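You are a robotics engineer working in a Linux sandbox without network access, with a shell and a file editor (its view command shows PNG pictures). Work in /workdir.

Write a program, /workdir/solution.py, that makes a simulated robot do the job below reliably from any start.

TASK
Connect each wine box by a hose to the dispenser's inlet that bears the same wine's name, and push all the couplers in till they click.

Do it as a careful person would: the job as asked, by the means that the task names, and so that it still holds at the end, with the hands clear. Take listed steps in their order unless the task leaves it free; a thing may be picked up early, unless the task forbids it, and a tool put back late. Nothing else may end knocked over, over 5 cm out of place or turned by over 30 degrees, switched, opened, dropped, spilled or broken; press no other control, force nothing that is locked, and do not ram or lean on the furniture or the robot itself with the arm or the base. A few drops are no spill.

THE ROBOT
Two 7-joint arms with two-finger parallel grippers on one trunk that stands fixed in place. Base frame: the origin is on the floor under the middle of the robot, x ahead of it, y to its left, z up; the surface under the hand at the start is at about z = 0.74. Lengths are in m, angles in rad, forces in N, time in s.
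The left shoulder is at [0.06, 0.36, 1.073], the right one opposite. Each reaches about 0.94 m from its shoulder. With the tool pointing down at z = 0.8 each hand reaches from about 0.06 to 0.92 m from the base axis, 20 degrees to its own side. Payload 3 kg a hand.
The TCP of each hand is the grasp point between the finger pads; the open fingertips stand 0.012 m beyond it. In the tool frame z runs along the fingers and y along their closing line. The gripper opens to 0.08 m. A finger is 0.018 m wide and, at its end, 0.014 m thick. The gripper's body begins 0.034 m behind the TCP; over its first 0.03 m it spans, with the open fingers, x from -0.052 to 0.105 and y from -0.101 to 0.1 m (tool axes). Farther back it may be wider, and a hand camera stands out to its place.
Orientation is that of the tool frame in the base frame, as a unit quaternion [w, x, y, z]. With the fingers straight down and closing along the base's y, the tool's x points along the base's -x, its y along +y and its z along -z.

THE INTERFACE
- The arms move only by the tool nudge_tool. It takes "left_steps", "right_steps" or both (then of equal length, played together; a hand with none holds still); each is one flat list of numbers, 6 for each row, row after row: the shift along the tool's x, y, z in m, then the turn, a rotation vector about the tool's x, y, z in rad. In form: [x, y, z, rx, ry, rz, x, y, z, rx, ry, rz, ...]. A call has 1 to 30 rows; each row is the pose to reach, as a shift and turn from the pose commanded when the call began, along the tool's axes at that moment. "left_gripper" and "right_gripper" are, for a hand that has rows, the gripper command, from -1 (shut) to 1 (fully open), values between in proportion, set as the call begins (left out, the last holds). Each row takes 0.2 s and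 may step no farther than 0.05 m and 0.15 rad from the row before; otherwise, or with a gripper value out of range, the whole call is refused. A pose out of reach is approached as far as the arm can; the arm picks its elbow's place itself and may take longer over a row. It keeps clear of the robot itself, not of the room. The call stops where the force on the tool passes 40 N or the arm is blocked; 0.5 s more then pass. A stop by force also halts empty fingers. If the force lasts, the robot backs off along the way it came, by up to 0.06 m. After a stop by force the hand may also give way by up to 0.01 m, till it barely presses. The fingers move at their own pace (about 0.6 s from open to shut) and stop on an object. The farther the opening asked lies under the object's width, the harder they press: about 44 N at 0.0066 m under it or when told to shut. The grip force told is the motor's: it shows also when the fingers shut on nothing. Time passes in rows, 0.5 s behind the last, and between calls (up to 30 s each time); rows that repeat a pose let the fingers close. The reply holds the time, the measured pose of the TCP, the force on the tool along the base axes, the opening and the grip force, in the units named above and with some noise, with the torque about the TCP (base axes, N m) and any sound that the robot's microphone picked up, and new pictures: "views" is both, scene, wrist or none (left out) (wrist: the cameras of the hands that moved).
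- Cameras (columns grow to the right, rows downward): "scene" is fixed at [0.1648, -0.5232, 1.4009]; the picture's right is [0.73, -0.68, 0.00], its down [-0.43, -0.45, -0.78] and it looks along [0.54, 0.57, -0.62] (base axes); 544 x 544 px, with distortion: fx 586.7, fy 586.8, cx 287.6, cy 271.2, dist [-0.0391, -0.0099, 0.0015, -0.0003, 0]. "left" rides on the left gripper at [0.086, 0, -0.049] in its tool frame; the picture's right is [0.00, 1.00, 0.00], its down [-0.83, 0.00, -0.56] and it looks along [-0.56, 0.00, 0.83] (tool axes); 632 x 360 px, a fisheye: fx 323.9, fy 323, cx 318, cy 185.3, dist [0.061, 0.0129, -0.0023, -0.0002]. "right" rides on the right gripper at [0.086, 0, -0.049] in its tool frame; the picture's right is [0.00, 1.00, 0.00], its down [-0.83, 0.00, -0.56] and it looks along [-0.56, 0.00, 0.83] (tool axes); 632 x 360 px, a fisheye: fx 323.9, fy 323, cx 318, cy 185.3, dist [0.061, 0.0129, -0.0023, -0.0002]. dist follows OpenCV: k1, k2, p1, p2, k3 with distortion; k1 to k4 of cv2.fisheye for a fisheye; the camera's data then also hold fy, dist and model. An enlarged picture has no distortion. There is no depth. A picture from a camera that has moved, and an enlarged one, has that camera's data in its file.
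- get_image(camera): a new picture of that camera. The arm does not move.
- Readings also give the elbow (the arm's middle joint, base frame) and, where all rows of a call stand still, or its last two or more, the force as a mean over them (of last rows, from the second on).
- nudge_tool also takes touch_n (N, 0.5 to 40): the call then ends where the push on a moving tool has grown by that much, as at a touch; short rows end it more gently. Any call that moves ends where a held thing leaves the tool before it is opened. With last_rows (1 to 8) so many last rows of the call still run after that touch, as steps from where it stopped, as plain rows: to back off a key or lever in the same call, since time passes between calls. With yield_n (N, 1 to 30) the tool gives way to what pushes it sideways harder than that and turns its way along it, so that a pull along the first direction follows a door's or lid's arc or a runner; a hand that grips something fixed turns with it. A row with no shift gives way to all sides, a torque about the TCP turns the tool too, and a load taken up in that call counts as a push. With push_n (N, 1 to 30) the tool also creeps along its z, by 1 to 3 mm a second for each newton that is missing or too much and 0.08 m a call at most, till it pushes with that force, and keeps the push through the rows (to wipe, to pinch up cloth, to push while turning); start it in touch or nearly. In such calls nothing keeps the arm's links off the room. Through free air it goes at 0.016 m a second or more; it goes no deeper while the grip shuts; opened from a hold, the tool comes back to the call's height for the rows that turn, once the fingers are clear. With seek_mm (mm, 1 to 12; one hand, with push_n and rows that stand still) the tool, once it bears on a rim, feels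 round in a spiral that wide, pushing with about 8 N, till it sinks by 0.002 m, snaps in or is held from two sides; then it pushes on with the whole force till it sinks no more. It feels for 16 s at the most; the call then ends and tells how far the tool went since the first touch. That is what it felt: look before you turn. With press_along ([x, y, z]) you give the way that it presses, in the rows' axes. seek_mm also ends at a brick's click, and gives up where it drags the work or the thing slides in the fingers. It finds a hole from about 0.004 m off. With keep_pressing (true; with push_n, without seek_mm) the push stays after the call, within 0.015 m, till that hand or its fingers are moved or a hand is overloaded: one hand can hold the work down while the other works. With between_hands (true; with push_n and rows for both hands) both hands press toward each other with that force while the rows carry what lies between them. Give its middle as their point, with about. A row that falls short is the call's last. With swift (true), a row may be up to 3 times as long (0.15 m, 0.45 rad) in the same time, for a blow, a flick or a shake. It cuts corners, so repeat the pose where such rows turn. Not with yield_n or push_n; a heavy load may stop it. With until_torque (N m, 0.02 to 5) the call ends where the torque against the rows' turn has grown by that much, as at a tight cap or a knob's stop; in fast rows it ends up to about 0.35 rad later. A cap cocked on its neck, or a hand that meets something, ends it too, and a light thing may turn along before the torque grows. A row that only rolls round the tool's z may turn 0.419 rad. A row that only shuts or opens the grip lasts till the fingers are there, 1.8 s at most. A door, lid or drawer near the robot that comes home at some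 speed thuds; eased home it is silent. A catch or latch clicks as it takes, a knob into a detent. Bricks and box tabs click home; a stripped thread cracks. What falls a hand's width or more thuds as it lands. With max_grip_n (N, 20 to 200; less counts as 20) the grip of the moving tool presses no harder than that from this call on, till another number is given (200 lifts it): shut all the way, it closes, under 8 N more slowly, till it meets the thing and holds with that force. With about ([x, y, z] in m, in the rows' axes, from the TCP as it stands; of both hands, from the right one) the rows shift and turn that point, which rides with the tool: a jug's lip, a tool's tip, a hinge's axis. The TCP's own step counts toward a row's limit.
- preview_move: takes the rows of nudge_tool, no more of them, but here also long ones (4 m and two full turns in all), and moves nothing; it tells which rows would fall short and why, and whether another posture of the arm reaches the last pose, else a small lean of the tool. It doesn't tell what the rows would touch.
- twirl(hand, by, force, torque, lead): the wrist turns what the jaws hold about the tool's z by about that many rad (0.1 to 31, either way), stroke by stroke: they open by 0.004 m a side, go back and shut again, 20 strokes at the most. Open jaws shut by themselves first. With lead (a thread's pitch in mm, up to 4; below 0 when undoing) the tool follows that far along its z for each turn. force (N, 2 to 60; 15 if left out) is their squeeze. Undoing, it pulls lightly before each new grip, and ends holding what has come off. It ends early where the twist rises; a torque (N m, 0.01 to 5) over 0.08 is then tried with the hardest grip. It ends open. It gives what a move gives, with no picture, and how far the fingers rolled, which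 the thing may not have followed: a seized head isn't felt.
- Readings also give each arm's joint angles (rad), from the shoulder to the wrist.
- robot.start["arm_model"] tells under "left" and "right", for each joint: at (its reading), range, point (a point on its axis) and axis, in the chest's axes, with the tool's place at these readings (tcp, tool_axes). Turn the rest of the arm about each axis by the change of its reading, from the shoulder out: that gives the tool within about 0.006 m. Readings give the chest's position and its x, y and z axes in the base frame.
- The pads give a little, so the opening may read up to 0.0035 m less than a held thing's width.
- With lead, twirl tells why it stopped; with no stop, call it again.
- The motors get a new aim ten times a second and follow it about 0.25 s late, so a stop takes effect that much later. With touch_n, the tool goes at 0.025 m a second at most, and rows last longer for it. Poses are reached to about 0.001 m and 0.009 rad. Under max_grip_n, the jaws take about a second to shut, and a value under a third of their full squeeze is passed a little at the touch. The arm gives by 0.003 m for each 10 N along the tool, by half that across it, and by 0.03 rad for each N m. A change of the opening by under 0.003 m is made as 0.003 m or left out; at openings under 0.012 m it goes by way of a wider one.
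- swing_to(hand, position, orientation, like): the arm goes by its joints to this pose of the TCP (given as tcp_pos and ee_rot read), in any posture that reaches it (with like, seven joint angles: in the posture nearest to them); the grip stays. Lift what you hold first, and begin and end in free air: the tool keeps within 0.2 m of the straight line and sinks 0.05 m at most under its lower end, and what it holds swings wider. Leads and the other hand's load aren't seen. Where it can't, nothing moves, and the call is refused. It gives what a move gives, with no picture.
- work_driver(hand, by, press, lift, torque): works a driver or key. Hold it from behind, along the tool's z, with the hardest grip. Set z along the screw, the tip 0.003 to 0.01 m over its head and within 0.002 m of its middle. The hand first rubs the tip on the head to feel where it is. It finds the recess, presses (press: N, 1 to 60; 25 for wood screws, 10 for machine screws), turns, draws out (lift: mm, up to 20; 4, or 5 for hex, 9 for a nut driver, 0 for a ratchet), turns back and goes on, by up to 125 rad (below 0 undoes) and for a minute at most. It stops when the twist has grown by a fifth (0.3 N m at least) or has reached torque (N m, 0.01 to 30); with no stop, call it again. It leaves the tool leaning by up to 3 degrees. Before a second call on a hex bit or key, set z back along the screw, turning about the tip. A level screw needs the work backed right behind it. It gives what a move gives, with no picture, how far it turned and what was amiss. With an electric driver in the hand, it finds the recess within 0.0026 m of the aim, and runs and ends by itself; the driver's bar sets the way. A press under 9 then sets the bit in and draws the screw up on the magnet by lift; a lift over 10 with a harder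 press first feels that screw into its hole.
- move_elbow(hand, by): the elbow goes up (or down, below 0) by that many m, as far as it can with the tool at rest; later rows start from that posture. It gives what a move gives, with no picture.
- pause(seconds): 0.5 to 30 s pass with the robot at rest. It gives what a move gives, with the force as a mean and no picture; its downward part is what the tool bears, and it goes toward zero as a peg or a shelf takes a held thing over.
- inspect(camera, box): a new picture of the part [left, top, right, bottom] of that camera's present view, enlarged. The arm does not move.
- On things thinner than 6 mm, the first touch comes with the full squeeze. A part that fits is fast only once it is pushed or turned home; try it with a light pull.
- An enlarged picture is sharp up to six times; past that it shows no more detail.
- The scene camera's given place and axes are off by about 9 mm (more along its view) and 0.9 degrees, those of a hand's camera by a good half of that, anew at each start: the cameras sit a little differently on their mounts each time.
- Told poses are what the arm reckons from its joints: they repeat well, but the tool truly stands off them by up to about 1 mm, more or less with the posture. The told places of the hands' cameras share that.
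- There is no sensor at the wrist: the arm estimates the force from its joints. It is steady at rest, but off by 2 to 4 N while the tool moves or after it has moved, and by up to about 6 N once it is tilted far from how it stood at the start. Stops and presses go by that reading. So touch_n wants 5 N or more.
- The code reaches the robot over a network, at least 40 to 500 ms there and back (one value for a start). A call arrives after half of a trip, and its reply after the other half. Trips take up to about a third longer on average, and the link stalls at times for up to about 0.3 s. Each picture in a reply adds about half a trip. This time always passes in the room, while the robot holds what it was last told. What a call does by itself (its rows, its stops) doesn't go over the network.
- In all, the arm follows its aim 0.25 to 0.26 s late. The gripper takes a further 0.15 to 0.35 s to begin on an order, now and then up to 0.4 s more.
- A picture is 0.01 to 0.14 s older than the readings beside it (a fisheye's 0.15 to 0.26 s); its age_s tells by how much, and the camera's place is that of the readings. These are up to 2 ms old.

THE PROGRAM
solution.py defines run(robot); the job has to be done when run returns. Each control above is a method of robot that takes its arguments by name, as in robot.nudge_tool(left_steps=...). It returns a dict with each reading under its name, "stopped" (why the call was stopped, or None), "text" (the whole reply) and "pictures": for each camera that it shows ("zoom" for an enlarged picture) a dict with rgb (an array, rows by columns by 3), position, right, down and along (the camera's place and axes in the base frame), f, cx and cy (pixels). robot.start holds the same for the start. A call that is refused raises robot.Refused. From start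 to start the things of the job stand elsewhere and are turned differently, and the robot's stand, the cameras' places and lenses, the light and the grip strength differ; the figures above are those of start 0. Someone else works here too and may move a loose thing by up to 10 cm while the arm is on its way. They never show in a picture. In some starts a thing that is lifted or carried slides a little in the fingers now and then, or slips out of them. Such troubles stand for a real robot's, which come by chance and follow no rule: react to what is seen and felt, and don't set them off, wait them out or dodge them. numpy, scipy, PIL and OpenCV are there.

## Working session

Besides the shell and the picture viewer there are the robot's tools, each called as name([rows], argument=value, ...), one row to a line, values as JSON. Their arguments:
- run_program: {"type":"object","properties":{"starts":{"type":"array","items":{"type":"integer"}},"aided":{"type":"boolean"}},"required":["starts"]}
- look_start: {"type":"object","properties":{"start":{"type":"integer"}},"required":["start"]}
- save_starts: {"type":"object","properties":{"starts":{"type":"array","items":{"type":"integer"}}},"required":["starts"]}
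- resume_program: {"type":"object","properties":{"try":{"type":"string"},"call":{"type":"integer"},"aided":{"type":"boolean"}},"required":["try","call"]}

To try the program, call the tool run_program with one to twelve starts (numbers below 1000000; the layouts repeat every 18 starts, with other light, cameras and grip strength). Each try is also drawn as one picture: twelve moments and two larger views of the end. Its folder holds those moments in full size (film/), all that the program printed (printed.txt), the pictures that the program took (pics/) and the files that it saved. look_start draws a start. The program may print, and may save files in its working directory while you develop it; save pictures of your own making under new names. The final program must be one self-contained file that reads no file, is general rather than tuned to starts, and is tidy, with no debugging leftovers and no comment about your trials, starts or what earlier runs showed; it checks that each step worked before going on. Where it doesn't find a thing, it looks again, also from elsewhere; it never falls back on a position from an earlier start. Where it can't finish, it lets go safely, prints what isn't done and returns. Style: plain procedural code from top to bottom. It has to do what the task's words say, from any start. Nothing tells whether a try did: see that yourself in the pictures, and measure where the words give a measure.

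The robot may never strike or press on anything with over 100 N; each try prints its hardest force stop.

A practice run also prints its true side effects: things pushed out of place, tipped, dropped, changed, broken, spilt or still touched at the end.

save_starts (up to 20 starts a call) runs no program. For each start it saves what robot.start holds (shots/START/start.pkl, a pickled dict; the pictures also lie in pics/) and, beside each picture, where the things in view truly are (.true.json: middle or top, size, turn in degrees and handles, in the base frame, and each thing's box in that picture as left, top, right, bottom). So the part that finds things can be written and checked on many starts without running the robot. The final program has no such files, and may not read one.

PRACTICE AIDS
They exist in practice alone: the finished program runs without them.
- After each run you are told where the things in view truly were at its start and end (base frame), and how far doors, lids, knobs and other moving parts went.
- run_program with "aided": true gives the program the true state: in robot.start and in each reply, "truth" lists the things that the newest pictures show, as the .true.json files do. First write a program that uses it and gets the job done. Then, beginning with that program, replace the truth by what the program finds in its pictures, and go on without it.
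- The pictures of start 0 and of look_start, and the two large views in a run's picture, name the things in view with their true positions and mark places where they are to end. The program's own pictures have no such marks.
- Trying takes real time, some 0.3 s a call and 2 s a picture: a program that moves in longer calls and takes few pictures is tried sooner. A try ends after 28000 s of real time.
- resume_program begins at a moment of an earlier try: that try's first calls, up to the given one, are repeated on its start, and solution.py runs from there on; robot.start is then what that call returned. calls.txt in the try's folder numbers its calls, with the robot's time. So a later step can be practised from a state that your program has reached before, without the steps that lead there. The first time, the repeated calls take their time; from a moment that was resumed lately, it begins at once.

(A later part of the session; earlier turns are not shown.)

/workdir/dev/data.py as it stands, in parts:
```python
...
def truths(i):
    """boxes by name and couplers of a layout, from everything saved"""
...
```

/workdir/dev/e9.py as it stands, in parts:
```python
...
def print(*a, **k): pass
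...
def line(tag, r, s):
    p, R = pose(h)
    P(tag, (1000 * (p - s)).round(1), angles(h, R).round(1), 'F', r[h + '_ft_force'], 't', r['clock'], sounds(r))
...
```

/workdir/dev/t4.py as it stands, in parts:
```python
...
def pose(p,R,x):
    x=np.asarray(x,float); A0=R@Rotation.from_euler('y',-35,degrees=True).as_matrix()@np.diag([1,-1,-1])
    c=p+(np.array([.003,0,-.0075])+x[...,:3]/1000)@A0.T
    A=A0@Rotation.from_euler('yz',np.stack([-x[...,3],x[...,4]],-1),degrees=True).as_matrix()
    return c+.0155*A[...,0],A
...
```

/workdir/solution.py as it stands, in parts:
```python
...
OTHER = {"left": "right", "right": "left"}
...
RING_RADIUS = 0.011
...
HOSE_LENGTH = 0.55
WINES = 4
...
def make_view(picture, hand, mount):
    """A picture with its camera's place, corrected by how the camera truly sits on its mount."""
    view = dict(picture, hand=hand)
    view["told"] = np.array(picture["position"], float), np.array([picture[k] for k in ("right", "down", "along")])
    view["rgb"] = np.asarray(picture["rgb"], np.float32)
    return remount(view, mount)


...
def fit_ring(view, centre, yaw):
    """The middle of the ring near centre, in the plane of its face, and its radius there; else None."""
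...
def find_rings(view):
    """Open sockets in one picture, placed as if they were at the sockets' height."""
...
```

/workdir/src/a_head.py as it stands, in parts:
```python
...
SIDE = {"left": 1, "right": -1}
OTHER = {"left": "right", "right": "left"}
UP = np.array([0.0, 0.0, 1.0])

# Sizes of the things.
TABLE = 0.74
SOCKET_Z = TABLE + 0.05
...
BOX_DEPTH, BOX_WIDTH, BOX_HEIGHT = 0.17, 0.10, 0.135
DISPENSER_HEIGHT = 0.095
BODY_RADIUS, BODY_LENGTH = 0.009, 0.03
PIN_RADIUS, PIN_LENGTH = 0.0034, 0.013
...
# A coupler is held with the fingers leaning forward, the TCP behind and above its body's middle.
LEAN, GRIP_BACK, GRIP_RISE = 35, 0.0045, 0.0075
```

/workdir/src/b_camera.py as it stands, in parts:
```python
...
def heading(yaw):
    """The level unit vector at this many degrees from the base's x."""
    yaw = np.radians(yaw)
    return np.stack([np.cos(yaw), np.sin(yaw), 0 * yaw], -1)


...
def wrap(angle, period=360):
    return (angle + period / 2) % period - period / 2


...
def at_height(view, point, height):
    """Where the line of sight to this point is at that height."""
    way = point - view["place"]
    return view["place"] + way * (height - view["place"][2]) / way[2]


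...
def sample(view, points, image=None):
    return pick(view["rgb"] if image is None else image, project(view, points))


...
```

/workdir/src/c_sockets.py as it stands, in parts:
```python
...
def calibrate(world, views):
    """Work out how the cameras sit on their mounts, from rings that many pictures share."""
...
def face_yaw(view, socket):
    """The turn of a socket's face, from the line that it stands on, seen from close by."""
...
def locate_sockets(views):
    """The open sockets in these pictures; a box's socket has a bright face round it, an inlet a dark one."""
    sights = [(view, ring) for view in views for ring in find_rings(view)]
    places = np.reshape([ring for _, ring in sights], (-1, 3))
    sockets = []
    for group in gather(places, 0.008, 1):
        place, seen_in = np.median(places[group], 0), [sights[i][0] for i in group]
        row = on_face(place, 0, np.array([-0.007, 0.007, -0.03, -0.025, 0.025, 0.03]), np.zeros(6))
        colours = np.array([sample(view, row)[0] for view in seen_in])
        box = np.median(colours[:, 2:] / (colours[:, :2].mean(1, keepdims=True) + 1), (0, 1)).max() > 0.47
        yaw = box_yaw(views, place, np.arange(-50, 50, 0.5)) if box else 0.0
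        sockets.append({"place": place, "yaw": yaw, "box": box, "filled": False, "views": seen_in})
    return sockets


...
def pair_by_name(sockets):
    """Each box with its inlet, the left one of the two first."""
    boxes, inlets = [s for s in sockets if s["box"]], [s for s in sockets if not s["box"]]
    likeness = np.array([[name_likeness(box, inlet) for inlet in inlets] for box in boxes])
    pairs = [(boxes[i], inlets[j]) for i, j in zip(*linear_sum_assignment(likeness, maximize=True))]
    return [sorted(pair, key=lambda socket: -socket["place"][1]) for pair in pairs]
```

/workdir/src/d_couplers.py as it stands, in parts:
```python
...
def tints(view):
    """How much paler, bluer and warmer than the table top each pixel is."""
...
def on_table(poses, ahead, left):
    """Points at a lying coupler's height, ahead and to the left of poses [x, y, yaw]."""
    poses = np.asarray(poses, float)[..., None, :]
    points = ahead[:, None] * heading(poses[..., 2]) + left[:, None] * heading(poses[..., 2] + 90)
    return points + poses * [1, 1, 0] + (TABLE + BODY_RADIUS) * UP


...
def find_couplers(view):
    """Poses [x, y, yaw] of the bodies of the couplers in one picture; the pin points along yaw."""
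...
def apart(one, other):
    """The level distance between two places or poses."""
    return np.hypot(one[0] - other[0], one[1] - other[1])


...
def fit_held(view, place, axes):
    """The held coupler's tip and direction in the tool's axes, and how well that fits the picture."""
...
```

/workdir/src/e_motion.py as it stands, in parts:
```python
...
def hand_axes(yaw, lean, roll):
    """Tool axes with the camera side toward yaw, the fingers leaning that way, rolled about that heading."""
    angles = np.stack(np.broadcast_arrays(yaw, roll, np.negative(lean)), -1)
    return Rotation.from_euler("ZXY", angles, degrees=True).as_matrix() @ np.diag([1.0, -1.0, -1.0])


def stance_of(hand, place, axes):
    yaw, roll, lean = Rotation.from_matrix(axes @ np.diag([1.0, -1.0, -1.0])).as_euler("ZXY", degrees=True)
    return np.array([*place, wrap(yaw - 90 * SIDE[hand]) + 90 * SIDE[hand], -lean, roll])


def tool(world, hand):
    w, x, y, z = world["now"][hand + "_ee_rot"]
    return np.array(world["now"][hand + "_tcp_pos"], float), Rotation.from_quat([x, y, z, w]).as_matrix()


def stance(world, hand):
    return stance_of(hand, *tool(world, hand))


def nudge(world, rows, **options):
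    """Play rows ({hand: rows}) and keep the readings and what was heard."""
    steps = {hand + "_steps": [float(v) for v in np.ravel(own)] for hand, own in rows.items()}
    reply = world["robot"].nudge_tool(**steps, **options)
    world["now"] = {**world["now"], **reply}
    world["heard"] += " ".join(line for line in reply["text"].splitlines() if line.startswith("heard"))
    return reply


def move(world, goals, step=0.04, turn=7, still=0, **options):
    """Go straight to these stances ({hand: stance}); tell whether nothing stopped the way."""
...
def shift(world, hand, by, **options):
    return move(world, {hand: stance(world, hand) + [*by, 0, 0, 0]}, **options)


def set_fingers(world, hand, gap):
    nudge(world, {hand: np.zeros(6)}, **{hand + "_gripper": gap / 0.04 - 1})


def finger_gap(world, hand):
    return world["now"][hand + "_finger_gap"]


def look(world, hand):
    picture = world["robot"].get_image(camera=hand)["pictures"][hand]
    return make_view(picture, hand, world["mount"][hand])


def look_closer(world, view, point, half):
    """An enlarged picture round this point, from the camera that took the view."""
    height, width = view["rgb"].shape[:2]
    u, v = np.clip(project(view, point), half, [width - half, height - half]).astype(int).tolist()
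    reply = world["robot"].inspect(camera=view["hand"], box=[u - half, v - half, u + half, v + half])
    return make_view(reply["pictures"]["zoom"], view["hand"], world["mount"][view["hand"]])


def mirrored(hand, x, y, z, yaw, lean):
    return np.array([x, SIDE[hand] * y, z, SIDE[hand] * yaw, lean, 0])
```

```bash
cd /workdir; sed -i 's/\.max() > 0.47/.max() > 0.45/' src/c_sockets.py
cat > src/f_room.py <<'E'


# ---------------------------------------------------------------- room for the hand

def hand_hull(stances, gaps):
    """Points on the outside of the gripper in these stances, with the fingers that far apart."""
    bar = np.linspace(-0.101, 0.101, 13)
    body = [(x, y, z) for half, z in ((0.017, -0.034), (0.025, -0.07), (0.025, -0.11)) for x in (-half, half) for y in bar]
    body += [(x, y, z) for x, z in ((-0.052, -0.046), (-0.052, -0.084)) for y in (-0.025, -0.008, 0.008, 0.025)]
    body += [(x, y, z) for x, z in ((0.0965, -0.052), (0.112, -0.071), (0.077, -0.065)) for y in (-0.013, 0.013)]
    finger = [(x, y, z) for x, z in ((0.009, 0.012), (0, 0.012), (-0.009, 0.012), (-0.009, 0)) for y in (0, 0.007, 0.014)]
    finger = np.array(finger + [(-0.011, 0.026, -0.02), (0.011, 0.026, -0.02)]) + np.multiply.outer(gaps / 2, [0, 1, 0])[:, None]
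    points = np.concatenate([np.broadcast_to(body, (len(gaps), len(body), 3)), finger, finger * [1, -1, 1]], 1)
    return stances[:, None, :3] + points @ hand_axes(*stances[:, 3:].T).transpose(0, 2, 1)


def standing_blocks(sockets):
    """The boxes, the dispenser and the plugged couplers, as (place, yaw, near end, far end, half width, top)."""
    blocks = [(s["place"], s["yaw"], 0, BOX_DEPTH, BOX_WIDTH / 2, TABLE + (BOX_HEIGHT if s["box"] else DISPENSER_HEIGHT)) for s in sockets]
    return blocks + [(s["place"], s["yaw"], -0.05, 0, BODY_RADIUS, SOCKET_Z + BODY_RADIUS) for s in sockets if s["filled"]]


def lying_blocks(couplers):
    places = [(np.r_[pose[:2], 0], pose[2]) for pose in couplers]
    bodies = [(*place, -BODY_LENGTH / 2, BODY_LENGTH / 2, BODY_RADIUS, TABLE + 2 * BODY_RADIUS) for place in places]
    return bodies + [(*place, -0.025, 0.028, PIN_RADIUS, TABLE + BODY_RADIUS + PIN_RADIUS) for place in places]


def clearance(points, blocks):
    """How far each set of points keeps from the blocks; below nought where it enters one."""
    least = np.full(points.shape[:-2], 1.0)
    for place, yaw, near, far, half, top in blocks:
        ahead, left = (points - place) @ heading(yaw), (points - place) @ heading(yaw + 90)
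        outside = np.maximum(np.maximum(near - ahead, ahead - far), np.maximum(np.abs(left) - half, points[..., 2] - top))
        least = np.minimum(least, outside.min(-1))
    return least


def room_at(stance, gap, blocks):
    return clearance(hand_hull(np.array([stance]), np.array([gap])), blocks)[0]


def spare_reach(hand, stances):
    """How much farther the arm could stretch in these stances; below nought where it falls short."""
    along = hand_axes(*np.moveaxis(stances[..., 3:], -1, 0))[..., 2]
    wrist = stances[..., :3] - 0.207 * along - SHOULDER * [1, SIDE[hand], 1]
    axial = (wrist * along).sum(-1)
    spare = 0.71 - np.hypot(axial, np.linalg.norm(wrist - axial[..., None] * along, axis=-1) - 0.088)
    return np.where(np.abs(SIDE[hand] * stances[..., 3] - 50) <= 95, spare, -1)


def plan_grasp(world, hand, pose, couplers, view=None):
    """The best stance and opening to take a coupler, with its cost; None where there is no room.

    The hand lines up with the coupler where it can, else it comes askew and its fingers turn the
    coupler as they shut.  With a view, the fingers also keep off the hoses.
    """
    choices = itertools.product(range(-65, 66, 5), (25, LEAN, 42), (0.023, 0.027, 0.034, 0.045, 0.06, 0.08), (-0.005, 0, 0.005), (0, 0.005))
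    twist, lean, gaps, aside, rise = np.array(list(choices)).T
    yaws = wrap(pose[2] + twist - 90 * SIDE[hand]) + 90 * SIDE[hand]
    places = on_table(pose, np.full_like(aside, -GRIP_BACK), aside * gaps / 0.05) + np.outer(GRIP_RISE + rise, UP)
    stances = np.column_stack([places, yaws, lean, 0 * lean])
    cost = (twist / 30) ** 2 + np.abs(lean - LEAN) / 20 + 10 * gaps + 40 * np.abs(aside) + 400 * rise
    fit = (spare_reach(hand, stances) > 0) & (gaps * np.cos(np.radians(twist)) > 0.02 + 0.015 * np.abs(np.sin(np.radians(twist))))
    stances, gaps, rise, cost = stances[fit], gaps[fit], rise[fit], cost[fit]
    hull = hand_hull(stances, gaps)
    room = np.minimum(clearance(hull, standing_blocks(world["sockets"])) - 0.003,
                      clearance(hull, lying_blocks([c for c in couplers if apart(c, pose) < 0.12])) - 0.001)
    cost += 200 * np.maximum(0.003 - room, 0) + 100 * (room < 0)
    if view and len(cost):
        ahead, left = (np.ravel(grid) for grid in np.meshgrid(np.linspace(-0.005, 0.008, 5), np.linspace(0, 0.014, 6)))
        pads = [on_table(stances[:, [0, 1, 3]], ahead, side * left) + side * gaps[:, None, None] / 2 * heading(stances[:, 3:4] + 90) for side in (-1, 1)]
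        cost += np.where(rise > 0, 2, 20) * on_hose(view, np.concatenate(pads, 1)).mean(1)
    if not (cost < 100).any():
        return None
    best = cost.argmin()
    return {"stance": stances[best], "gap": gaps[best], "cost": cost[best]}


def on_hose(view, points):
    """Which of these points over the table have a hose or a coupler at them."""
    values, _ = sample(view, points * [1, 1, 0] + (TABLE + 0.005) * UP, tints(view))
    return (values[..., 0] > 0.3) & (values[..., 2] > 0.2)


def free_spot(world, hand, view, near):
    """A pose near this one, on bare table, where a coupler can be taken with the hand in line."""
    grid = itertools.product(np.arange(0.57, 0.69, 0.01), np.arange(-0.08, 0.081, 0.01), range(0, 91, 15))
    poses = np.array([(x, near[1] + y, SIDE[hand] * yaw) for x, y, yaw in grid])
    stances = np.column_stack([on_table(poses, np.zeros(1), np.zeros(1))[:, 0] + GRIP_RISE * UP, poses[:, 2], np.outer(np.ones(len(poses)), [LEAN, 0])])
    room = np.minimum(clearance(hand_hull(stances, np.full(len(poses), 0.04)), standing_blocks(world["sockets"])), spare_reach(hand, stances))
    ahead, left = (np.ravel(grid) for grid in np.meshgrid(np.arange(-0.03, 0.031, 0.004), np.arange(-0.032, 0.033, 0.004)))
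    cost = 30 * on_hose(view, on_table(poses, ahead, left)).mean(1) + 100 * np.maximum(0.02 - room, 0)
    cost += 10 * np.hypot(*(poses - near)[:, :2].T) + np.abs(wrap(poses[:, 2] - near[2])) / 60
    return poses[cost.argmin()]


def line_up(hand, socket, grip, short, roll):
    """The stance that sets the held pin on the socket's axis, with its tip this far short of the mouth."""
    tip, way = grip
    righting = Rotation.align_vectors([hand_axes(0, LEAN, 0)[0]], [way])[0].as_matrix()
    axes = hand_axes(socket["yaw"], LEAN, roll) @ righting
    return stance_of(hand, socket["place"] - short * heading(socket["yaw"]) - axes @ tip, axes)


def plug_room(world, hand, socket, grip=NOMINAL_GRIP):
    """The roll about the pin that suits this socket best, and the room that the hand then has."""
    rolls = np.arange(-24, 25, 3)
    stances = np.array([line_up(hand, socket, grip, -PIN_LENGTH, roll) for roll in rolls])
    others = [s for s in world["sockets"] if s is not socket and (s["box"] or s["filled"] or socket["box"])]
    room = clearance(hand_hull(stances, np.full(len(rolls), 0.024)), standing_blocks(others))
    best = np.argmax(np.minimum(room, 0.008) + np.minimum(spare_reach(hand, stances), 0.004) * 3 - 0.0001 * np.abs(rolls))
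    return rolls[best], room[best]
E
python3 - <<'E'
s=open('/workdir/src/a_head.py').read()
s=s.replace('UP = np.array([0.0, 0.0, 1.0])\n','UP = np.array([0.0, 0.0, 1.0])\nSHOULDER = np.array([0.06, 0.36, 1.073])\n')
s=s.replace('''LEAN, GRIP_BACK, GRIP_RISE = 35, 0.0045, 0.0075
''','''LEAN, GRIP_BACK, GRIP_RISE = 35, 0.0045, 0.0075
NOMINAL_GRIP = np.array([0.0223, 0, 0.0248]), np.array([0.819, 0, 0.574])  # the pin's tip and way in the tool's axes

# Heights of the TCP: over the boxes, and with a hose in tow.
HIGH, LOW = TABLE + 0.165, TABLE + 0.085
''')
open('/workdir/src/a_head.py','w').write(s)
E
cat > dev/t.py <<'E'
exec(open('/workdir/dev/data.py').read())
import time
L=hand_axes(0,LEAN,0).T
print(L@[GRIP_BACK+.028,0,-GRIP_RISE],L@[1,0,0],hand_axes(0,LEAN,0)[0])
for i in range(18):
    B,C=truths(i)
    S=[]
    for n,(c,y) in sorted(B.items(),key=lambda b:-b[1][0][1]):
        room=.96-(c[0]+.085*np.cos(np.radians(y))+.05*abs(np.sin(np.radians(y))))
        f=c-.085*heading(y)+room/np.cos(np.radians(y))*heading(y); f[2]=SOCKET_Z
        S.append(dict(place=f,yaw=y,box=True,filled=False))
    mid=(B['red'][0][1]+B['rose'][0][1])/2
    S+=[dict(place=np.array([.79,mid+d,SOCKET_Z]),yaw=0,box=False,filled=False) for d in (.105,.035,-.035,-.105)]
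    world={'sockets':S}
    poses=[np.r_[c[:2],wrap(y,180)+90*np.sign(c[1])] for c,y in C]
    t=time.time(); out=[]
    for p in sorted(poses,key=lambda c:(c[1]<0,-c[0])):
        g=plan_grasp(world,'left' if p[1]>0 else 'right',p,poses)
        out.append('--' if g is None else '.' if g['cost']<.5 else '%d/%d/%d'%(round(wrap(g['stance'][3]-p[2])),g['stance'][4],1000*g['gap']))
    pr=[plug_room(world,h,s) for h,s in zip('left left right right right left right left'.split(),S)]
    print(i,'%.1f'%(time.time()-t),' '.join(out),' | ',' '.join('%d:%d'%(r,1000*c) for r,c in pr))
E
python3 dev/t.py
```

```text
[0.0223 0.     0.0248] [0.8192 0.     0.5736] [0.8192 0.     0.5736]
0 0.5 -45/42/45 -40/35/60 . . -- . . .  |  0:21 0:24 0:24 0:18 12:25 0:43 0:43 0:25
1 0.5 . . . . -- -- . .  |  0:17 0:23 0:24 0:22 0:23 0:40 0:36 0:24
2 0.5 -30/35/45 -40/35/45 . . 50/42/60 15/35/45 . .  |  -12:8 0:22 0:17 0:33 0:25 0:40 0:42 -12:23
3 0.6 -15/35/34 . . . 35/35/45 . . .  |  -24:1 0:21 0:25 0:16 12:23 0:29 0:36 0:25
4 0.5 -55/42/60 . . . 60/42/80 . . .  |  0:31 0:14 0:24 0:23 9:14 0:53 0:45 0:25
5 0.6 -45/35/60 . . . 20/35/34 . . .  |  0:9 0:22 0:21 0:24 0:21 0:37 0:40 -12:17
6 0.6 -30/35/34 . . . 40/42/45 . . .  |  0:18 0:22 0:21 0:22 15:25 0:41 0:45 0:19
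7 0.5 -35/35/45 -15/35/45 . . 40/35/60 35/35/45 . .  |  0:23 0:23 0:23 0:26 12:22 0:47 0:45 0:25
8 0.5 -55/42/80 -15/35/34 . . 55/42/80 40/35/45 . .  |  0:25 0:25 0:25 0:25 9:25 0:36 0:36 0:25
9 0.5 -- . . . 35/35/45 . . .  |  0:13 0:18 0:19 18:8 0:22 0:32 0:35 0:22
10 0.5 -20/35/60 . . . 45/42/60 . . .  |  0:19 0:24 0:21 0:20 12:24 0:39 0:43 0:21
11 0.4 -20/35/45 10/25/34 . . 50/35/60 . . .  |  -21:7 0:30 0:19 0:16 9:19 0:45 0:31 0:22
12 0.5 -30/35/45 . . . 40/42/60 . . .  |  0:22 0:24 0:26 24:-7 15:24 0:40 0:51 0:15
13 0.5 -30/35/45 . . . 35/35/45 . . .  |  0:25 0:25 0:26 21:11 12:25 0:44 0:45 0:23
14 0.4 -35/35/45 . . . 15/35/45 . . .  |  0:18 0:22 0:19 0:30 9:24 0:39 0:40 0:24
15 0.4 -40/35/45 . . . 40/42/60 . . .  |  0:13 0:22 0:18 0:22 12:25 0:43 0:52 0:15
16 0.4 -55/35/80 . . . 50/42/60 . . .  |  0:18 0:22 0:23 0:20 9:24 0:36 0:41 0:22
17 0.5 -45/42/45 . . . 40/35/45 30/35/45 . .  |  -21:8 0:24 0:10 6:9 0:25 0:40 0:34 0:19
```

```bash
cd /workdir; python3 - <<'E'
s=open('/workdir/src/f_room.py').read()
s=s.replace('''def hand_hull(stances, gaps):
    """Points on the outside of the gripper in these stances, with the fingers that far apart."""''','''def hand_hull(stances, gaps=None):
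    """Points on the outside of the gripper in these stances; with gaps, on its opened fingers too."""''')
a=s.index("    finger = [(x, y, z) for x, z in ((0.009"); b=s.index("    return stances[:, None, :3] + points")
s=s[:a]+'''    points = np.broadcast_to(body, (len(stances), len(body), 3))
    if gaps is not None:
        finger = [(x, y, z) for x, z in ((0.009, 0.012), (0, 0.012), (-0.009, 0.012), (-0.009, 0)) for y in (0, 0.007, 0.014)]
        finger = np.array(finger + [(-0.011, 0.026, -0.02), (0.011, 0.026, -0.02)]) + np.reshape(gaps, (-1, 1, 1)) * [0, 0.5, 0]
        points = np.concatenate([points, finger, finger * [1, -1, 1]], 1)
'''+s[b:]
a=s.index("def room_at"); b=s.index("def spare_reach")
s=s[:a]+s[b:]
a=s.index("def plug_room")
s=s[:a]+'''def plug_room(sockets, hand, socket, grip=NOMINAL_GRIP):
    """The roll about the pin that suits this socket best, and the room that the hand then has."""
    rolls = np.arange(-21, 22, 3)
    stances = np.array([line_up(hand, socket, grip, -PIN_LENGTH, roll) for roll in rolls])
    room = clearance(hand_hull(stances), standing_blocks(sockets))
    best = np.argmax(np.minimum(room, 0.012) + 3 * np.minimum(spare_reach(hand, stances), 0.004) - 0.0001 * np.abs(rolls))
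    return rolls[best], room[best]
'''
open('/workdir/src/f_room.py','w').write(s)

s=open('/workdir/src/e_motion.py').read()
s=s.replace('''    world["heard"] += " ".join(line for line in reply["text"].splitlines() if line.startswith("heard"))
''','''    world["heard"] += " ".join(line for line in reply["text"].splitlines() if line.startswith("heard"))
    trace(world, rows, options, reply)  #D
''')
s=s.replace('''def set_fingers(''','''def rise(world, hand, height):
    """Go straight up to this height, unless the hand is there already."""
    place, _ = tool(world, hand)
    return place[2] > height - 0.003 or shift(world, hand, (height - place[2]) * UP)


def at_level(goal, height):
    return np.r_[goal[:2], height, goal[3:]]


def hover(world, goals, **options):
    """Take empty hands to these stances by a way that leads over the boxes."""
    return all([rise(world, hand, HIGH) for hand in goals]) and move(world, goals, **options)


def set_fingers(''')
s=s.replace('''def look(world, hand):''','''def holds(world, hand):
    return finger_gap(world, hand) > 0.003 and world["now"][hand + "_grasp_force"] > 8


def look(world, hand):''')
open('/workdir/src/e_motion.py','w').write(s)
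E
cat > src/g_boxes.py <<'E'


# ---------------------------------------------------------------- the table and the boxes

def overview(hand):
    return mirrored(hand, 0.59, 0.22, TABLE + 0.26, 0, 40)


def look_from(world, x, y, height, yaw, lean):
    """One picture from each hand, the left one in this stance and the right one in its mirror image."""
    hover(world, {hand: mirrored(hand, x, y, TABLE + height, yaw, lean) for hand in SIDE}, still=3)
    return [look(world, hand) for hand in SIDE]


def first_look(world):
    """Calibrate the cameras and find all sockets; look from more places while some are missing."""
    views = [make_view(world["robot"].start["pictures"][hand], hand, np.zeros(6)) for hand in SIDE]
    for place in ((0.58, 0.16, 0.22, 180, -10), (0.6, 0.28, 0.165, 180, -25), (0.6, 0.3, 0.22, 120, 10)):
        views += look_from(world, *place)
    for x, y in ((0.58, 0.26), (0.58, 0.14), (0.55, 0.38)):
        views += look_from(world, x, y, 0.2, 0, 55) + look_from(world, x + 0.01, y - 0.04, 0.26, 0, 40)
        calibrate(world, views)
        world["sockets"] = locate_sockets(views[-4:])
        if sorted(socket["box"] for socket in world["sockets"]) == [False] * WINES + [True] * WINES:
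            return views[-2:]
    return None


def look_over(world):
    hover(world, {hand: overview(hand) for hand in SIDE}, still=3)
    return [look(world, hand) for hand in SIDE]


def update_sockets(world, views):
    """Follow the boxes that have moved, and note sockets that are open again."""
    for box in (True, False):
        known = [socket for socket in world["sockets"] if socket["box"] == box]
        seen = [socket for socket in locate_sockets(views) if socket["box"] == box]
        gaps = np.reshape([apart(k["place"], s["place"]) + 0.02 * k["filled"] for k in known for s in seen], (len(known), -1))
        for i, j in zip(*linear_sum_assignment(gaps)):
            if gaps[i, j] < (0.13 if box and not known[i]["filled"] else 0.03):
                known[i].update(place=seen[j]["place"], yaw=seen[j]["yaw"], filled=False)


def lying_couplers(world, views):
    """The couplers that lie on the table, each from the view that sees it most nearly from above."""
    taken = [s["place"] - 0.015 * heading(s["yaw"]) for s in world["sockets"] if s["filled"]]
    taken += [tool(world, hand)[0] - GRIP_RISE * UP for hand in SIDE if holds(world, hand)]
    sights = [(view, pose) for view in views for pose in find_couplers(view)]
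    couplers = []
    for view, pose in sorted(sights, key=lambda sight: apart(sight[0]["place"], sight[1])):
        middle = np.r_[pose[:2], TABLE + BODY_RADIUS]
        on_a_face = clearance(middle[None], standing_blocks([{**s, "filled": False} for s in world["sockets"]])) < 0.003
        off_table = any(apart(at_height(view, middle, place[2]), place) < 0.018 for place in taken)
        if not on_a_face and not off_table and all(apart(pose, other) > 0.015 for other in couplers):
            couplers.append(pose)
    return couplers


def way_to_rail(world, box):
    """How far a box can slide along its length; the rail runs behind the dispenser."""
    rail = np.median([s["place"][0] for s in world["sockets"] if not s["box"]]) + BOX_DEPTH
    ahead, aside, _ = heading(box["yaw"])
    return (rail - box["place"][0] - BOX_WIDTH / 2 * abs(aside)) / ahead - BOX_DEPTH


def turned(box, yaw):
    """The box after it has been turned toward square about its hindmost corner."""
    def corner(angle):
        return BOX_DEPTH * heading(angle) - np.sign(box["yaw"]) * BOX_WIDTH / 2 * heading(angle + 90)

    return {**box, "place": box["place"] + corner(box["yaw"]) - corner(yaw), "yaw": yaw}


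def yaw_for_plugging(world, hand, box):
    """The box's yaw, or the nearest one at which its neighbours leave the hand room to plug it."""
    others = [s for s in world["sockets"] if s is not box]
    for yaw in np.linspace(box["yaw"], box["yaw"] / 3, 11):
        trial = turned(box, yaw)
        if plug_room(others + [trial], hand, trial)[1] > (0.005 if yaw == box["yaw"] else 0.011):
            break
    return yaw


def ease_box(world, box):
    """Ease a box back with two fingers as far as there is room, or turn it at the rail; tell whether it moved."""
    hand = "left" if box["place"][1] > 0 else "right"
    along, yaw = heading(box["yaw"]), np.clip(box["yaw"], -10, 10)
    touch = box["place"] + 0.012 * UP - (0.0143 + 0.034 * abs(np.tan(np.radians(box["yaw"] - yaw)))) * along
    depths = np.arange(-0.02, way_to_rail(world, box) + 0.003, 0.001)
    path = np.column_stack([touch + np.outer(depths, along), np.outer(np.ones_like(depths), [yaw, LEAN, 0])])
    others = standing_blocks([s for s in world["sockets"] if s is not box])
    depth = max(depths[np.cumprod(clearance(hand_hull(path), others) > 0.004) > 0], default=0)
    settled = all(way_to_rail(world, s) < 0.006 for s in world["sockets"] if s["box"] and not s["filled"])
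    aim = yaw_for_plugging(world, hand, box) if settled else box["yaw"]
    if depth < 0.006 and abs(aim - box["yaw"]) < 2:
        return False
    say("ease", hand, box["place"], box["yaw"], "depth", depth, "aim", aim)  #D
    hover(world, {hand: at_level(path[0], HIGH)}, **{hand + "_gripper": 0.0})
    if move(world, {hand: path[0]}, step=0.02, touch_n=12):
        move(world, {hand: np.r_[touch + min(depth, 0.003 if settled else 1) * along, yaw, LEAN, 0]}, step=0.0025, touch_n=22)
        box["place"] = box["place"] + max((tool(world, hand)[0] - touch) @ along, 0) * along
        if abs(aim - box["yaw"]) >= 2:
            swing_box(world, hand, box, aim)
    shift(world, hand, -0.02 * along)
    return True


def swing_box(world, hand, box, yaw):
    """Press a box against the rail and draw its front sideways till it stands at this yaw."""
    goal, along = turned(box, yaw), heading((box["yaw"] + yaw) / 2)
    aside = goal["place"] - box["place"]
    shares = np.r_[np.zeros(4), np.linspace(0, 1, 20), np.ones(4)]
    _, axes = tool(world, hand)
    rows = np.outer(shares, np.r_[(aside - (aside @ along) * along) @ axes, 0, 0, 0])
    nudge(world, {hand: rows}, push_n=17, press_along=(along @ axes).tolist())
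    box.update(goal)


def settle_boxes(world, views):
    """Get the boxes that are still to be plugged against the rail; return pictures of the table as it then is."""
    for _ in range(4):
        update_sockets(world, views)
        boxes = [s for s in world["sockets"] if s["box"] and not s["filled"]]
        pushes = 0
        while pushes < 8 and any(ease_box(world, box) for box in sorted(boxes, key=lambda s: s["place"][0])):
            pushes += 1
        if not pushes:
            return views
        views = look_over(world)
    update_sockets(world, views)
    return views
E
cat > src/h_hoses.py <<'E'


# ---------------------------------------------------------------- handling the hoses

def feel_grip(world, hand):
    """How the coupler sits in the fingers, as its pin's tip and way in the tool's axes; None if it can't be plugged so."""
    if not holds(world, hand) or not 0.014 < finger_gap(world, hand) < 0.02:
        say("grip gap", finger_gap(world, hand))  #D
        return None
    picture = world["robot"].inspect(camera=hand, box=[228, 180, 408, 360])["pictures"]["zoom"]
    view = make_view(picture, hand, world["mount"][hand])
    tip, way, match = fit_held(view, *tool(world, hand))
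    finger_ends = np.array([[0.009, 0, 0.012], [-0.009, 0, 0.012]])
    free_length = ((tip - finger_ends) @ way).min()
    askew = np.degrees(np.arccos(min(way @ NOMINAL_GRIP[1], 1)))
    say("grip", hand, "tip", 1000 * hand_axes(0, LEAN, 0) @ tip, "way", np.degrees(hand_axes(0, LEAN, 0) @ way)[1:], "match", match, "free", 1000 * free_length, "gap", 1000 * finger_gap(world, hand))  #D
    keep("grip", view, tool(world, hand), tip, way)  #D
    return (tip, way) if match > 0.35 and free_length > PIN_LENGTH + 0.001 and askew < 14 else None


def look_down_on(world, hand, near, within):
    """Find the coupler at this pose from right above it; give it, those round it and the picture, or None."""
    for _ in range(3):
        plan = plan_grasp(world, hand, near, [near])
        yaw = plan["stance"][3] if plan else 0
        above = np.r_[np.r_[near[:2], HIGH] - 0.042 * heading(yaw), yaw, LEAN, 0]
        hover(world, {hand: above}, still=3, **{hand + "_gripper": 1.0})
        view = look(world, hand)
        couplers = lying_couplers(world, [view])
        pose = min(couplers, key=lambda c: apart(c, near) + abs(wrap(c[2] - near[2])) / 3000, default=None)
        say("look down", hand, near, "found", pose)  #D
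        if pose is None or apart(pose, near) > within:
            return None
        if apart(pose, near) < 0.02:
            break
        near = pose
    return pose, couplers, view


def grasp(world, hand, plan):
    """Shut the fingers on a coupler and lift it a little; tell whether they hold something."""
    goal = plan["stance"]
    say("grasp", hand, goal, "gap", plan["gap"], "cost", plan["cost"])  #D
    move(world, {hand: at_level(goal, HIGH)}, **{hand + "_gripper": plan["gap"] / 0.04 - 1})
    if move(world, {hand: at_level(goal, goal[2] + 0.03)}, step=0.025):
        move(world, {hand: goal}, step=0.005, still=1, touch_n=8)
    say("landed", 1000 * (tool(world, hand)[0] - goal[:3]))  #D
    if np.linalg.norm(tool(world, hand)[0] - goal[:3]) > 0.008:
        return False
    set_fingers(world, hand, 0)
    shift(world, hand, 0.03 * UP, step=0.015, still=3)
    return holds(world, hand)


def tow(world, goals):
    """Carry couplers to these stances, low over the table and clear of the boxes; tell whether they got there."""
    starts = {hand: at_level(stance(world, hand), LOW) for hand in goals}
    paths = [np.linspace(starts[hand], at_level(goals[hand], LOW), 20) for hand in goals]
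    legs = [starts, {hand: at_level(goal, LOW) for hand, goal in goals.items()}, goals]
    if clearance(hand_hull(np.vstack(paths), np.full(20 * len(paths), 0.02)), standing_blocks(world["sockets"])).min() < 0.004:
        legs[1:1] = [{hand: np.r_[min(pose[0], 0.63), pose[1:]] for hand, pose in leg.items()} for leg in legs[:2]]
    return all(move(world, leg, step=0.025, turn=6) for leg in legs)


def lay_down(world, hand, pose, lean):
    """Lay the held coupler on the table at this pose, and let go."""
    place = on_table(pose, np.array([-GRIP_BACK]), np.zeros(1))[0] + (GRIP_RISE + 0.001) * UP
    say("lay down", hand, pose)  #D
    if tow(world, {hand: np.r_[place + 0.025 * UP, pose[2], lean, 0]}):
        move(world, {hand: np.r_[place, pose[2], lean, 0]}, step=0.005, touch_n=6)
    set_fingers(world, hand, 0.032)
    place, _ = tool(world, hand)
    rise(world, hand, HIGH)
    return np.r_[place[:2], pose[2]]


def take(world, hand, near, within):
    """Pick up the coupler at this pose so that it can be plugged, laying it out anew where need be."""
    for _ in range(4):
        found = look_down_on(world, hand, near, within)
        plan = found and plan_grasp(world, hand, *found)
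        if not plan:
            return False
        near, within = found[0], 0.06
        world["spot"][hand] = free_spot(world, hand, found[2], near)
        if grasp(world, hand, plan):
            world["grip"][hand] = feel_grip(world, hand)
            if world["grip"][hand]:
                return True
            near = lay_down(world, hand, world["spot"][hand], plan["stance"][4])
        else:
            set_fingers(world, hand, 0.032)
    return False


def draw_out(world, hand):
    """Draw the held hose along till its other end follows and lies where the other hand can take it."""
    other = OTHER[hand]
    hover(world, {other: overview(other)}, still=3)
    before, moved = lying_couplers(world, [look(world, other)]), []
    for _ in range(14):
        goal = stance(world, hand)
        inward = 0.03 * np.clip((goal[0] - 0.56) / 0.1, 0, 0.7)
        goal += [-inward, SIDE[hand] * np.sqrt(0.03 ** 2 - inward ** 2), 0, 0, 0, 0]
        if not move(world, {hand: at_level(goal, TABLE + 0.06)}, step=0.015, still=3) or not holds(world, hand):
            return None
        couplers = lying_couplers(world, [look(world, other)])
        moved, earlier = [c for c in couplers if all(apart(c, b) > 0.01 for b in before)], moved
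        ends = [c for c in moved if any(apart(c, e) < 0.045 for e in earlier) and 0.7 < apart(c, goal) / HOSE_LENGTH < 1.15]
        say("drawn to", goal[:2], "moved", moved, "length", [apart(c, goal) for c in moved])  #D
        before = couplers
        plan = len(ends) == 1 and plan_grasp(world, other, ends[0], couplers)
        if plan:
            world["spare"] = [c for c in couplers if c is not ends[0]]
            return ends[0]
    return None


def take_both_ends(world, views):
    """Take one hose by its two couplers, the hindmost hose first; tell whether both hands hold."""
    couplers = lying_couplers(world, views)
    offers = []
    for hand, view in zip(SIDE, views):
        for pose in couplers:
            plan = SIDE[hand] * pose[1] > -0.05 and plan_grasp(world, hand, pose, couplers, view)
            if plan:
                failures = sum(apart(pose, tried) < 0.03 for tried in world["tried"])
                offers.append((plan["cost"] - 8 * pose[0] + 4 * abs(pose[1]) + 3 * failures, hand, pose))
    say("offers", [(round(o[0], 1), o[2].round(2)) for o in offers])  #D
    if not offers:
        return False
    _, hand, pose = min(offers, key=lambda offer: offer[0])
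    world["tried"].append(pose)
    if not take(world, hand, pose, 0.12):
        return False
    end = draw_out(world, hand)
    return end is not None and take(world, OTHER[hand], end, 0.025)


def take_again(world, hand, place):
    """Pick up the end that came loose near this place: the coupler there that is not one of the spare hoses'."""
    for offset in ((0, 0), (-0.06, 0.12), (-0.06, -0.12)):
        hover(world, {hand: np.r_[np.clip(place[0] + offset[0], 0.55, 0.66), place[1] + offset[1], HIGH + 0.05, 0, LEAN, 0]},
              still=3, **{hand + "_gripper": 1.0})
        couplers = lying_couplers(world, [look(world, hand)])
        loose = [c for c in couplers if apart(c, place) < 0.25 and not any(apart(c, s) < 0.02 and abs(wrap(c[2] - s[2])) < 30 for s in world["spare"])]
        say("again", hand, place, loose)  #D
        if loose:
            return take(world, hand, min(loose, key=lambda c: apart(c, place)), 0.04)
    return False


def sight_socket(world, hand, socket):
    """Measure a socket from just in front of it, with the camera that also sees the pin; tell whether it was there."""
    view = look(world, hand)
    zoom = look_closer(world, view, socket["place"], 70)
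    keep("ring", view, zoom, {k: v for k, v in socket.items() if k != "views"}, tool(world, hand))  #D
    for ring in sorted(find_rings(view), key=lambda ring: apart(ring, socket["place"]))[:1]:
        fit = apart(ring, socket["place"]) < 0.012 and fit_ring(zoom, ring, socket["yaw"])
        if fit:
            old = socket["place"], socket["yaw"]  #D
            socket["place"] = zoom["place"] + (fit[0] - zoom["place"]) * RING_RADIUS / fit[1]
            socket["yaw"] = face_yaw(view, socket)
            say("socket", socket["place"], socket["yaw"], "by", 1000 * (socket["place"] - old[0]), socket["yaw"] - old[1], "ring", 1000 * (ring - old[0]))  #D
            return True
    return False


def push_home(world, hand, socket, roll):
    """Slide the lined-up pin into its socket and push till it clicks; tell whether it did."""
    def short():
        place, axes = tool(world, hand)
        return (socket["place"] - place - axes @ world["grip"][hand][0]) @ heading(socket["yaw"])

    def push(**options):
        along = heading(socket["yaw"]) @ tool(world, hand)[1]
        nudge(world, {hand: np.zeros((12, 6))}, press_along=along.tolist(), **options)
        say("push", options, "short", 1000 * short(), stance(world, hand)[3:], world["now"][hand + "_ft_force"], world["heard"])  #D

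    world["heard"] = ""
    if not move(world, {hand: line_up(hand, socket, world["grip"][hand], 0.004, roll)}, step=0.012, still=2):
        return False
    move(world, {hand: line_up(hand, socket, world["grip"][hand], -0.007, roll)}, step=0.001, touch_n=6)
    say("slid", 1000 * short(), world["now"][hand + "_ft_force"])  #D
    if short() > -0.003:
        return False
    for _ in range(3):
        push(push_n=28, yield_n=3)
        if "snap" in world["heard"] or not holds(world, hand):
            break
    return "snap" in world["heard"]


def plug(world, hand, socket):
    """Line the held coupler up with a socket by sight, push it home and let go; tell whether it clicked."""
    for _ in range(3):
        roll, room = plug_room(world["sockets"], hand, socket, world["grip"][hand])
        say("plug", hand, socket["place"], "roll", roll, "room", room)  #D
        before = line_up(hand, socket, world["grip"][hand], 0.055, roll)
        if room < 0.001 or not move(world, {hand: before}, step=0.02, still=3):
            return False
        grip = feel_grip(world, hand)
        if not grip or not sight_socket(world, hand, socket):
            return False
        world["grip"][hand] = grip
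        if push_home(world, hand, socket, roll):
            socket["filled"] = True
            set_fingers(world, hand, 0.028)
            shift(world, hand, -0.04 * tool(world, hand)[1][:, 2], step=0.015)
            return True
        shift(world, hand, -0.03 * heading(socket["yaw"]), step=0.004)
        if not holds(world, hand):
            return False
    return False


def waiting_stance(hand, socket, other_socket):
    """Where a hand holds its coupler in front of its socket, out of the other hand's way."""
    place = socket["place"] - 0.11 * heading(socket["yaw"])
    place[1] += SIDE[hand] * max(0.32 - abs(place[1] - other_socket["place"][1]), 0)
    return np.r_[place[:2], LOW, socket["yaw"], LEAN, 0]


def put_aside(world, hand):
    """Lay down what the hand holds, near where it is; give that place."""
    place, _ = tool(world, hand)
    if not holds(world, hand):
        return place
    now = stance(world, hand)
    return lay_down(world, hand, np.array([min(now[0], 0.67), now[1], now[3]]), LEAN)


def connect(world, pair, views):
    """Join a box and its inlet by one hose, or finish that job where one end is in already."""
    sockets = dict(zip(SIDE, pair))
    todo = [hand for hand in SIDE if not sockets[hand]["filled"]]
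    if len(todo) == 2:
        if not take_both_ends(world, views):
            return
        todo.sort(key=lambda hand: sockets[hand]["box"])
        tow(world, {todo[0]: waiting_stance(todo[0], sockets[todo[0]], {"place": np.array([0, 9, 0])}),
                    todo[1]: waiting_stance(todo[1], sockets[todo[1]], sockets[todo[0]])})
    for hand in todo:
        socket = sockets[hand]
        for _ in range(3):
            if not holds(world, hand) and not take_again(world, hand, socket.get("lost", tool(world, hand)[0])):
                return
            if tow(world, {hand: waiting_stance(hand, socket, {"place": np.array([0, 9, 0])})}) and plug(world, hand, socket):
                break
            socket["lost"] = put_aside(world, hand)
        else:
            return
        hover(world, {hand: mirrored(hand, 0.58, 0.36 if SIDE[hand] * socket["place"][1] < 0.36 else 0.42, HIGH + 0.05, 0, LEAN)})
E
cat > src/z_main.py <<'E'


def run(robot):
    world = {"robot": robot, "now": robot.start, "heard": "", "mount": {hand: np.zeros(6) for hand in SIDE},
             "sockets": [], "grip": {}, "spot": {}, "spare": [], "tried": []}
    views = first_look(world)
    if views is None:
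        print("Not done: I could not find all boxes and inlets, so no hose is connected.")
        return
    pairs = sorted(pair_by_name(world["sockets"]), key=lambda pair: abs(pair[0]["place"][1] + pair[1]["place"][1]) - 0.4 * apart(pair[0]["place"], pair[1]["place"]))
    for _ in range(WINES + 4):
        views = settle_boxes(world, views)
        unfinished = [pair for pair in pairs if not all(socket["filled"] for socket in pair)]
        if not unfinished:
            print("Done: every box is connected to its inlet.")
            return
        say("=== pair", [s["place"][1] for s in unfinished[0]])  #D
        connect(world, max(unfinished, key=lambda pair: any(socket["filled"] for socket in pair)), views)
        for hand in SIDE:
            put_aside(world, hand)
        views = look_over(world)
    print("Not done:", sum(not socket["filled"] for socket in world["sockets"]), "sockets are still open.")
E
cat > dev/debug.py <<'E'


import pickle
np.set_printoptions(precision=3, suppress=True, linewidth=200)
DEBUG = {"calls": 0, "n": 0, "clock": 0, "log": open("log.txt", "w")}
def fmt(a):
    if isinstance(a, (float, np.floating)): return "%.3f" % a if abs(a) < 1 else "%.1f" % a
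    if isinstance(a, np.ndarray) and a.ndim == 1: return "[" + " ".join(fmt(float(v)) for v in a) + "]"
    if isinstance(a, list): return "[" + " ".join(fmt(v) for v in a) + "]"
    if isinstance(a, tuple): return "(" + " ".join(fmt(v) for v in a) + ")"
    return str(a)
def say(*a):
    print("%5.0f" % DEBUG["clock"], *[fmt(v) for v in a], file=DEBUG["log"], flush=True)
def keep(name, *things):
    DEBUG["n"] += 1
    things = [dict(t, rgb=t["rgb"].astype(np.uint8)) if isinstance(t, dict) and "rgb" in t else t for t in things]
    pickle.dump(things, open("%s%03d.pkl" % (name, DEBUG["n"]), "wb"))
def trace(world, rows, options, reply):
    DEBUG["clock"] = reply["clock"]
    heard = [l for l in reply["text"].splitlines() if l.startswith("heard")]
    short = [l for l in reply["text"].splitlines() if "short" in l]
    if reply["stopped"] or heard or short:
        say("   !", *rows, [stance(world, h) for h in rows], (reply["stopped"] or "")[:70], heard, [l[:110] for l in short])
E
cat > build.sh <<'E'
#!/bin/bash
# build.sh dev [main file] | final
cd /workdir
if [ "$1" = final ]; then cat src/*.py | grep -v '#D$' > solution.py
else cat src/[a-y]_*.py dev/debug.py ${2:-src/z_main.py} > solution.py; fi
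python3 -m py_compile solution.py && wc -l solution.py
E
chmod +x build.sh
cat > dev/e11.py <<'E'
def run(robot):
    world = {"robot": robot, "now": robot.start, "heard": "", "mount": {hand: np.zeros(6) for hand in SIDE},
             "sockets": [], "grip": {}, "spot": {}, "spare": [], "tried": []}
    views = first_look(world)
    pairs = sorted(pair_by_name(world["sockets"]), key=lambda pair: abs(pair[0]["place"][1] + pair[1]["place"][1]) - 0.4 * apart(pair[0]["place"], pair[1]["place"]))
    views = settle_boxes(world, views)
    say([(s['place'], s['yaw']) for s in world['sockets']])
    connect(world, pairs[0], views)
    for hand in SIDE:
        put_aside(world, hand)
    views = look_over(world)
E
./build.sh dev dev/e11.py
```

```text
992 solution.py
```

run_program(starts=[14])

```text
start 14: the program ran to its end; ended at 185 s after 99 calls; force stops 0; side effects: none; picture: runs/019_start14/film.png
truly, at the start (base frame, m): wine hose middle [0.563, 0.082, 0.744]; hose coupler middle [0.565, 0.378, 0.749], turned 0.0 degrees; hose coupler middle [0.561, -0.215, 0.749], turned 0.0 degrees; wine hose middle [0.605, -0.036, 0.744]; hose coupler middle [0.63, 0.259, 0.749], turned -5.0 degrees; hose coupler middle [0.581, -0.332, 0.749], turned -5.0 degrees; wine hose middle [0.66, -0.08, 0.744]; hose coupler middle [0.681, 0.216, 0.749], turned -4.0 degrees; hose coupler middle [0.64, -0.376, 0.749], turned -4.0 degrees; wine hose middle [0.699, 0.061, 0.744]; hose coupler middle [0.708, 0.358, 0.749], turned -2.0 degrees; hose coupler middle [0.69, -0.235, 0.749], turned -2.0 degrees
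truly, at the end (base frame, m): wine hose middle [0.559, 0.081, 0.744]; hose coupler middle [0.565, 0.378, 0.749], turned 0.0 degrees; hose coupler middle [0.562, -0.216, 0.749], turned 4.0 degrees; wine hose middle [0.636, -0.043, 0.763]; hose coupler middle [0.776, 0.085, 0.79], turned -90.0 degrees; hose coupler middle [0.777, -0.184, 0.79], turned 89.0 degrees; wine hose middle [0.66, -0.08, 0.744]; hose coupler middle [0.681, 0.216, 0.749], turned -4.0 degrees; hose coupler middle [0.64, -0.376, 0.749], turned -4.0 degrees; wine hose middle [0.699, 0.061, 0.744]; hose coupler middle [0.708, 0.358, 0.749], turned -2.0 degrees; hose coupler middle [0.69, -0.235, 0.749], turned -2.0 degrees; rose wine box middle [0.875, -0.185, 0.807], turned -91.0 degrees; red wine box middle [0.873, 0.275, 0.807], turned -87.0 degrees; tawny wine box middle [0.872, -0.307, 0.807], turned -85.0 degrees; white wine box middle [0.874, 0.406, 0.807], turned -89.0 degrees
```

```bash
cd /workdir; cut -c1-260 runs/019_start14/log.txt
```

```text
   19 ease left [0.745 0.268 0.790] 3.0 depth 0.022 aim 3.0
   38 ease left [0.747 0.404 0.790] 0.500 depth 0.029 aim 0.500
   52 ease left [0.764 0.269 0.790] 3.0 depth 0.026 aim 3.0
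   65 ease right [0.773 -0.314 0.790] 4.5 depth 0.016 aim 4.5
   77 ease left [0.773 0.404 0.790] 0.500 depth 0.018 aim 0.500
   95 [([0.789 -0.055 0.790] 0.000) ([0.789 0.015 0.790] 0.000) ([0.789 0.085 0.790] 0.000) ([0.789 0.155 0.790] 0.000) ([0.790 -0.184 0.790] -0.500) ([0.787 0.271 0.790] 2.5) ([0.788 0.404 0.790] 0.500) ([0.787 -0.314 0.790] 5.0)]
   95 offers [(-3.7 [0.630 0.260 86.0]) (-3.7 [0.680 0.210 85.0]) (-2.1 [0.710 0.360 89.0]) (-2.7 [0.560 0.380 90.0]) (-3.1 [0.560 -0.210 -90.0]) (-3.6 [0.690 -0.230 -92.0]) (-2.7 [0.580 -0.330 -95.0]) (-3.3 [0.640 -0.380 -93.0])]
  101 look down left [0.629 0.259 86.0] found [0.629 0.258 85.0]
  101 grasp left [0.629 0.253 0.756 85.0 35.0 0.000] gap 0.027 cost 0.270
  107 landed [0.102 -0.258 -0.100]
  110 grip left tip [32.6 -0.615 -8.6] way [-0.258 0.019] match 0.654 free 18.3 gap 16.4
  115 drawn to [0.608 0.274] moved [[0.584 -0.307 -93.0]] length [0.582]
  118 drawn to [0.593 0.301] moved [[0.587 -0.281 -90.0] [0.681 0.221 85.0]] length [0.582 0.118]
  122 look down right [0.587 -0.281 -90.0] found [0.587 -0.280 -91.0]
  122 grasp right [0.587 -0.276 0.756 -91.0 35.0 0.000] gap 0.027 cost 0.270
  128 landed [0.521 -0.999 -0.300]
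  131 grip right tip [31.1 -1.2 -7.8] way [0.080 -0.420] match 0.574 free 16.9 gap 16.6
  141 plug left [0.789 0.085 0.790] roll 0 room 0.025
  143 grip left tip [32.2 0.148 -8.3] way [0.129 0.022] match 0.641 free 17.9 gap 16.4
  143 socket [0.788 0.085 0.791] 0.250 by [-0.895 -0.172 0.603] 0.250 ring [-0.427 0.013 0.000]
  150    ! left [[0.760 0.084 0.798 0.177 34.6 0.185]] stopped in row 12 (left hand): the force on the tool changed by as muc [] []
  150 slid -4.1 [1.2 0.000 -1.3]
  153    ! left [[0.770 0.085 0.798 -0.362 34.2 -0.008]]  [heard: snap] []
  153 push {'push_n': 28, 'yield_n': 3} short -13.4 [-0.362 34.2 -0.008] [-27.6 2.9 -1.7] heard: snap
  163 plug right [0.790 -0.184 0.790] roll 0 room 0.016
  165 grip right tip [30.4 -0.995 -7.4] way [-0.283 -0.222] match 0.609 free 16.2 gap 16.6
  165 socket [0.790 -0.185 0.790] -1.0 by [-0.025 -0.962 0.457] -0.500 ring [0.420 -0.776 0.000]
  172    ! right [[0.763 -0.183 0.797 -0.799 35.4 0.135]] stopped in row 11 (right hand): the force on the tool changed by as mu [] []
  172 slid -3.9 [-2.5 0.500 0.300]
  175    ! right [[0.773 -0.184 0.797 -0.506 34.4 -0.083]]  [heard: snap] []
  175 push {'push_n': 28, 'yield_n': 3} short -13.7 [-0.506 34.4 -0.083] [-25.0 -2.1 1.4] heard: snap
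```

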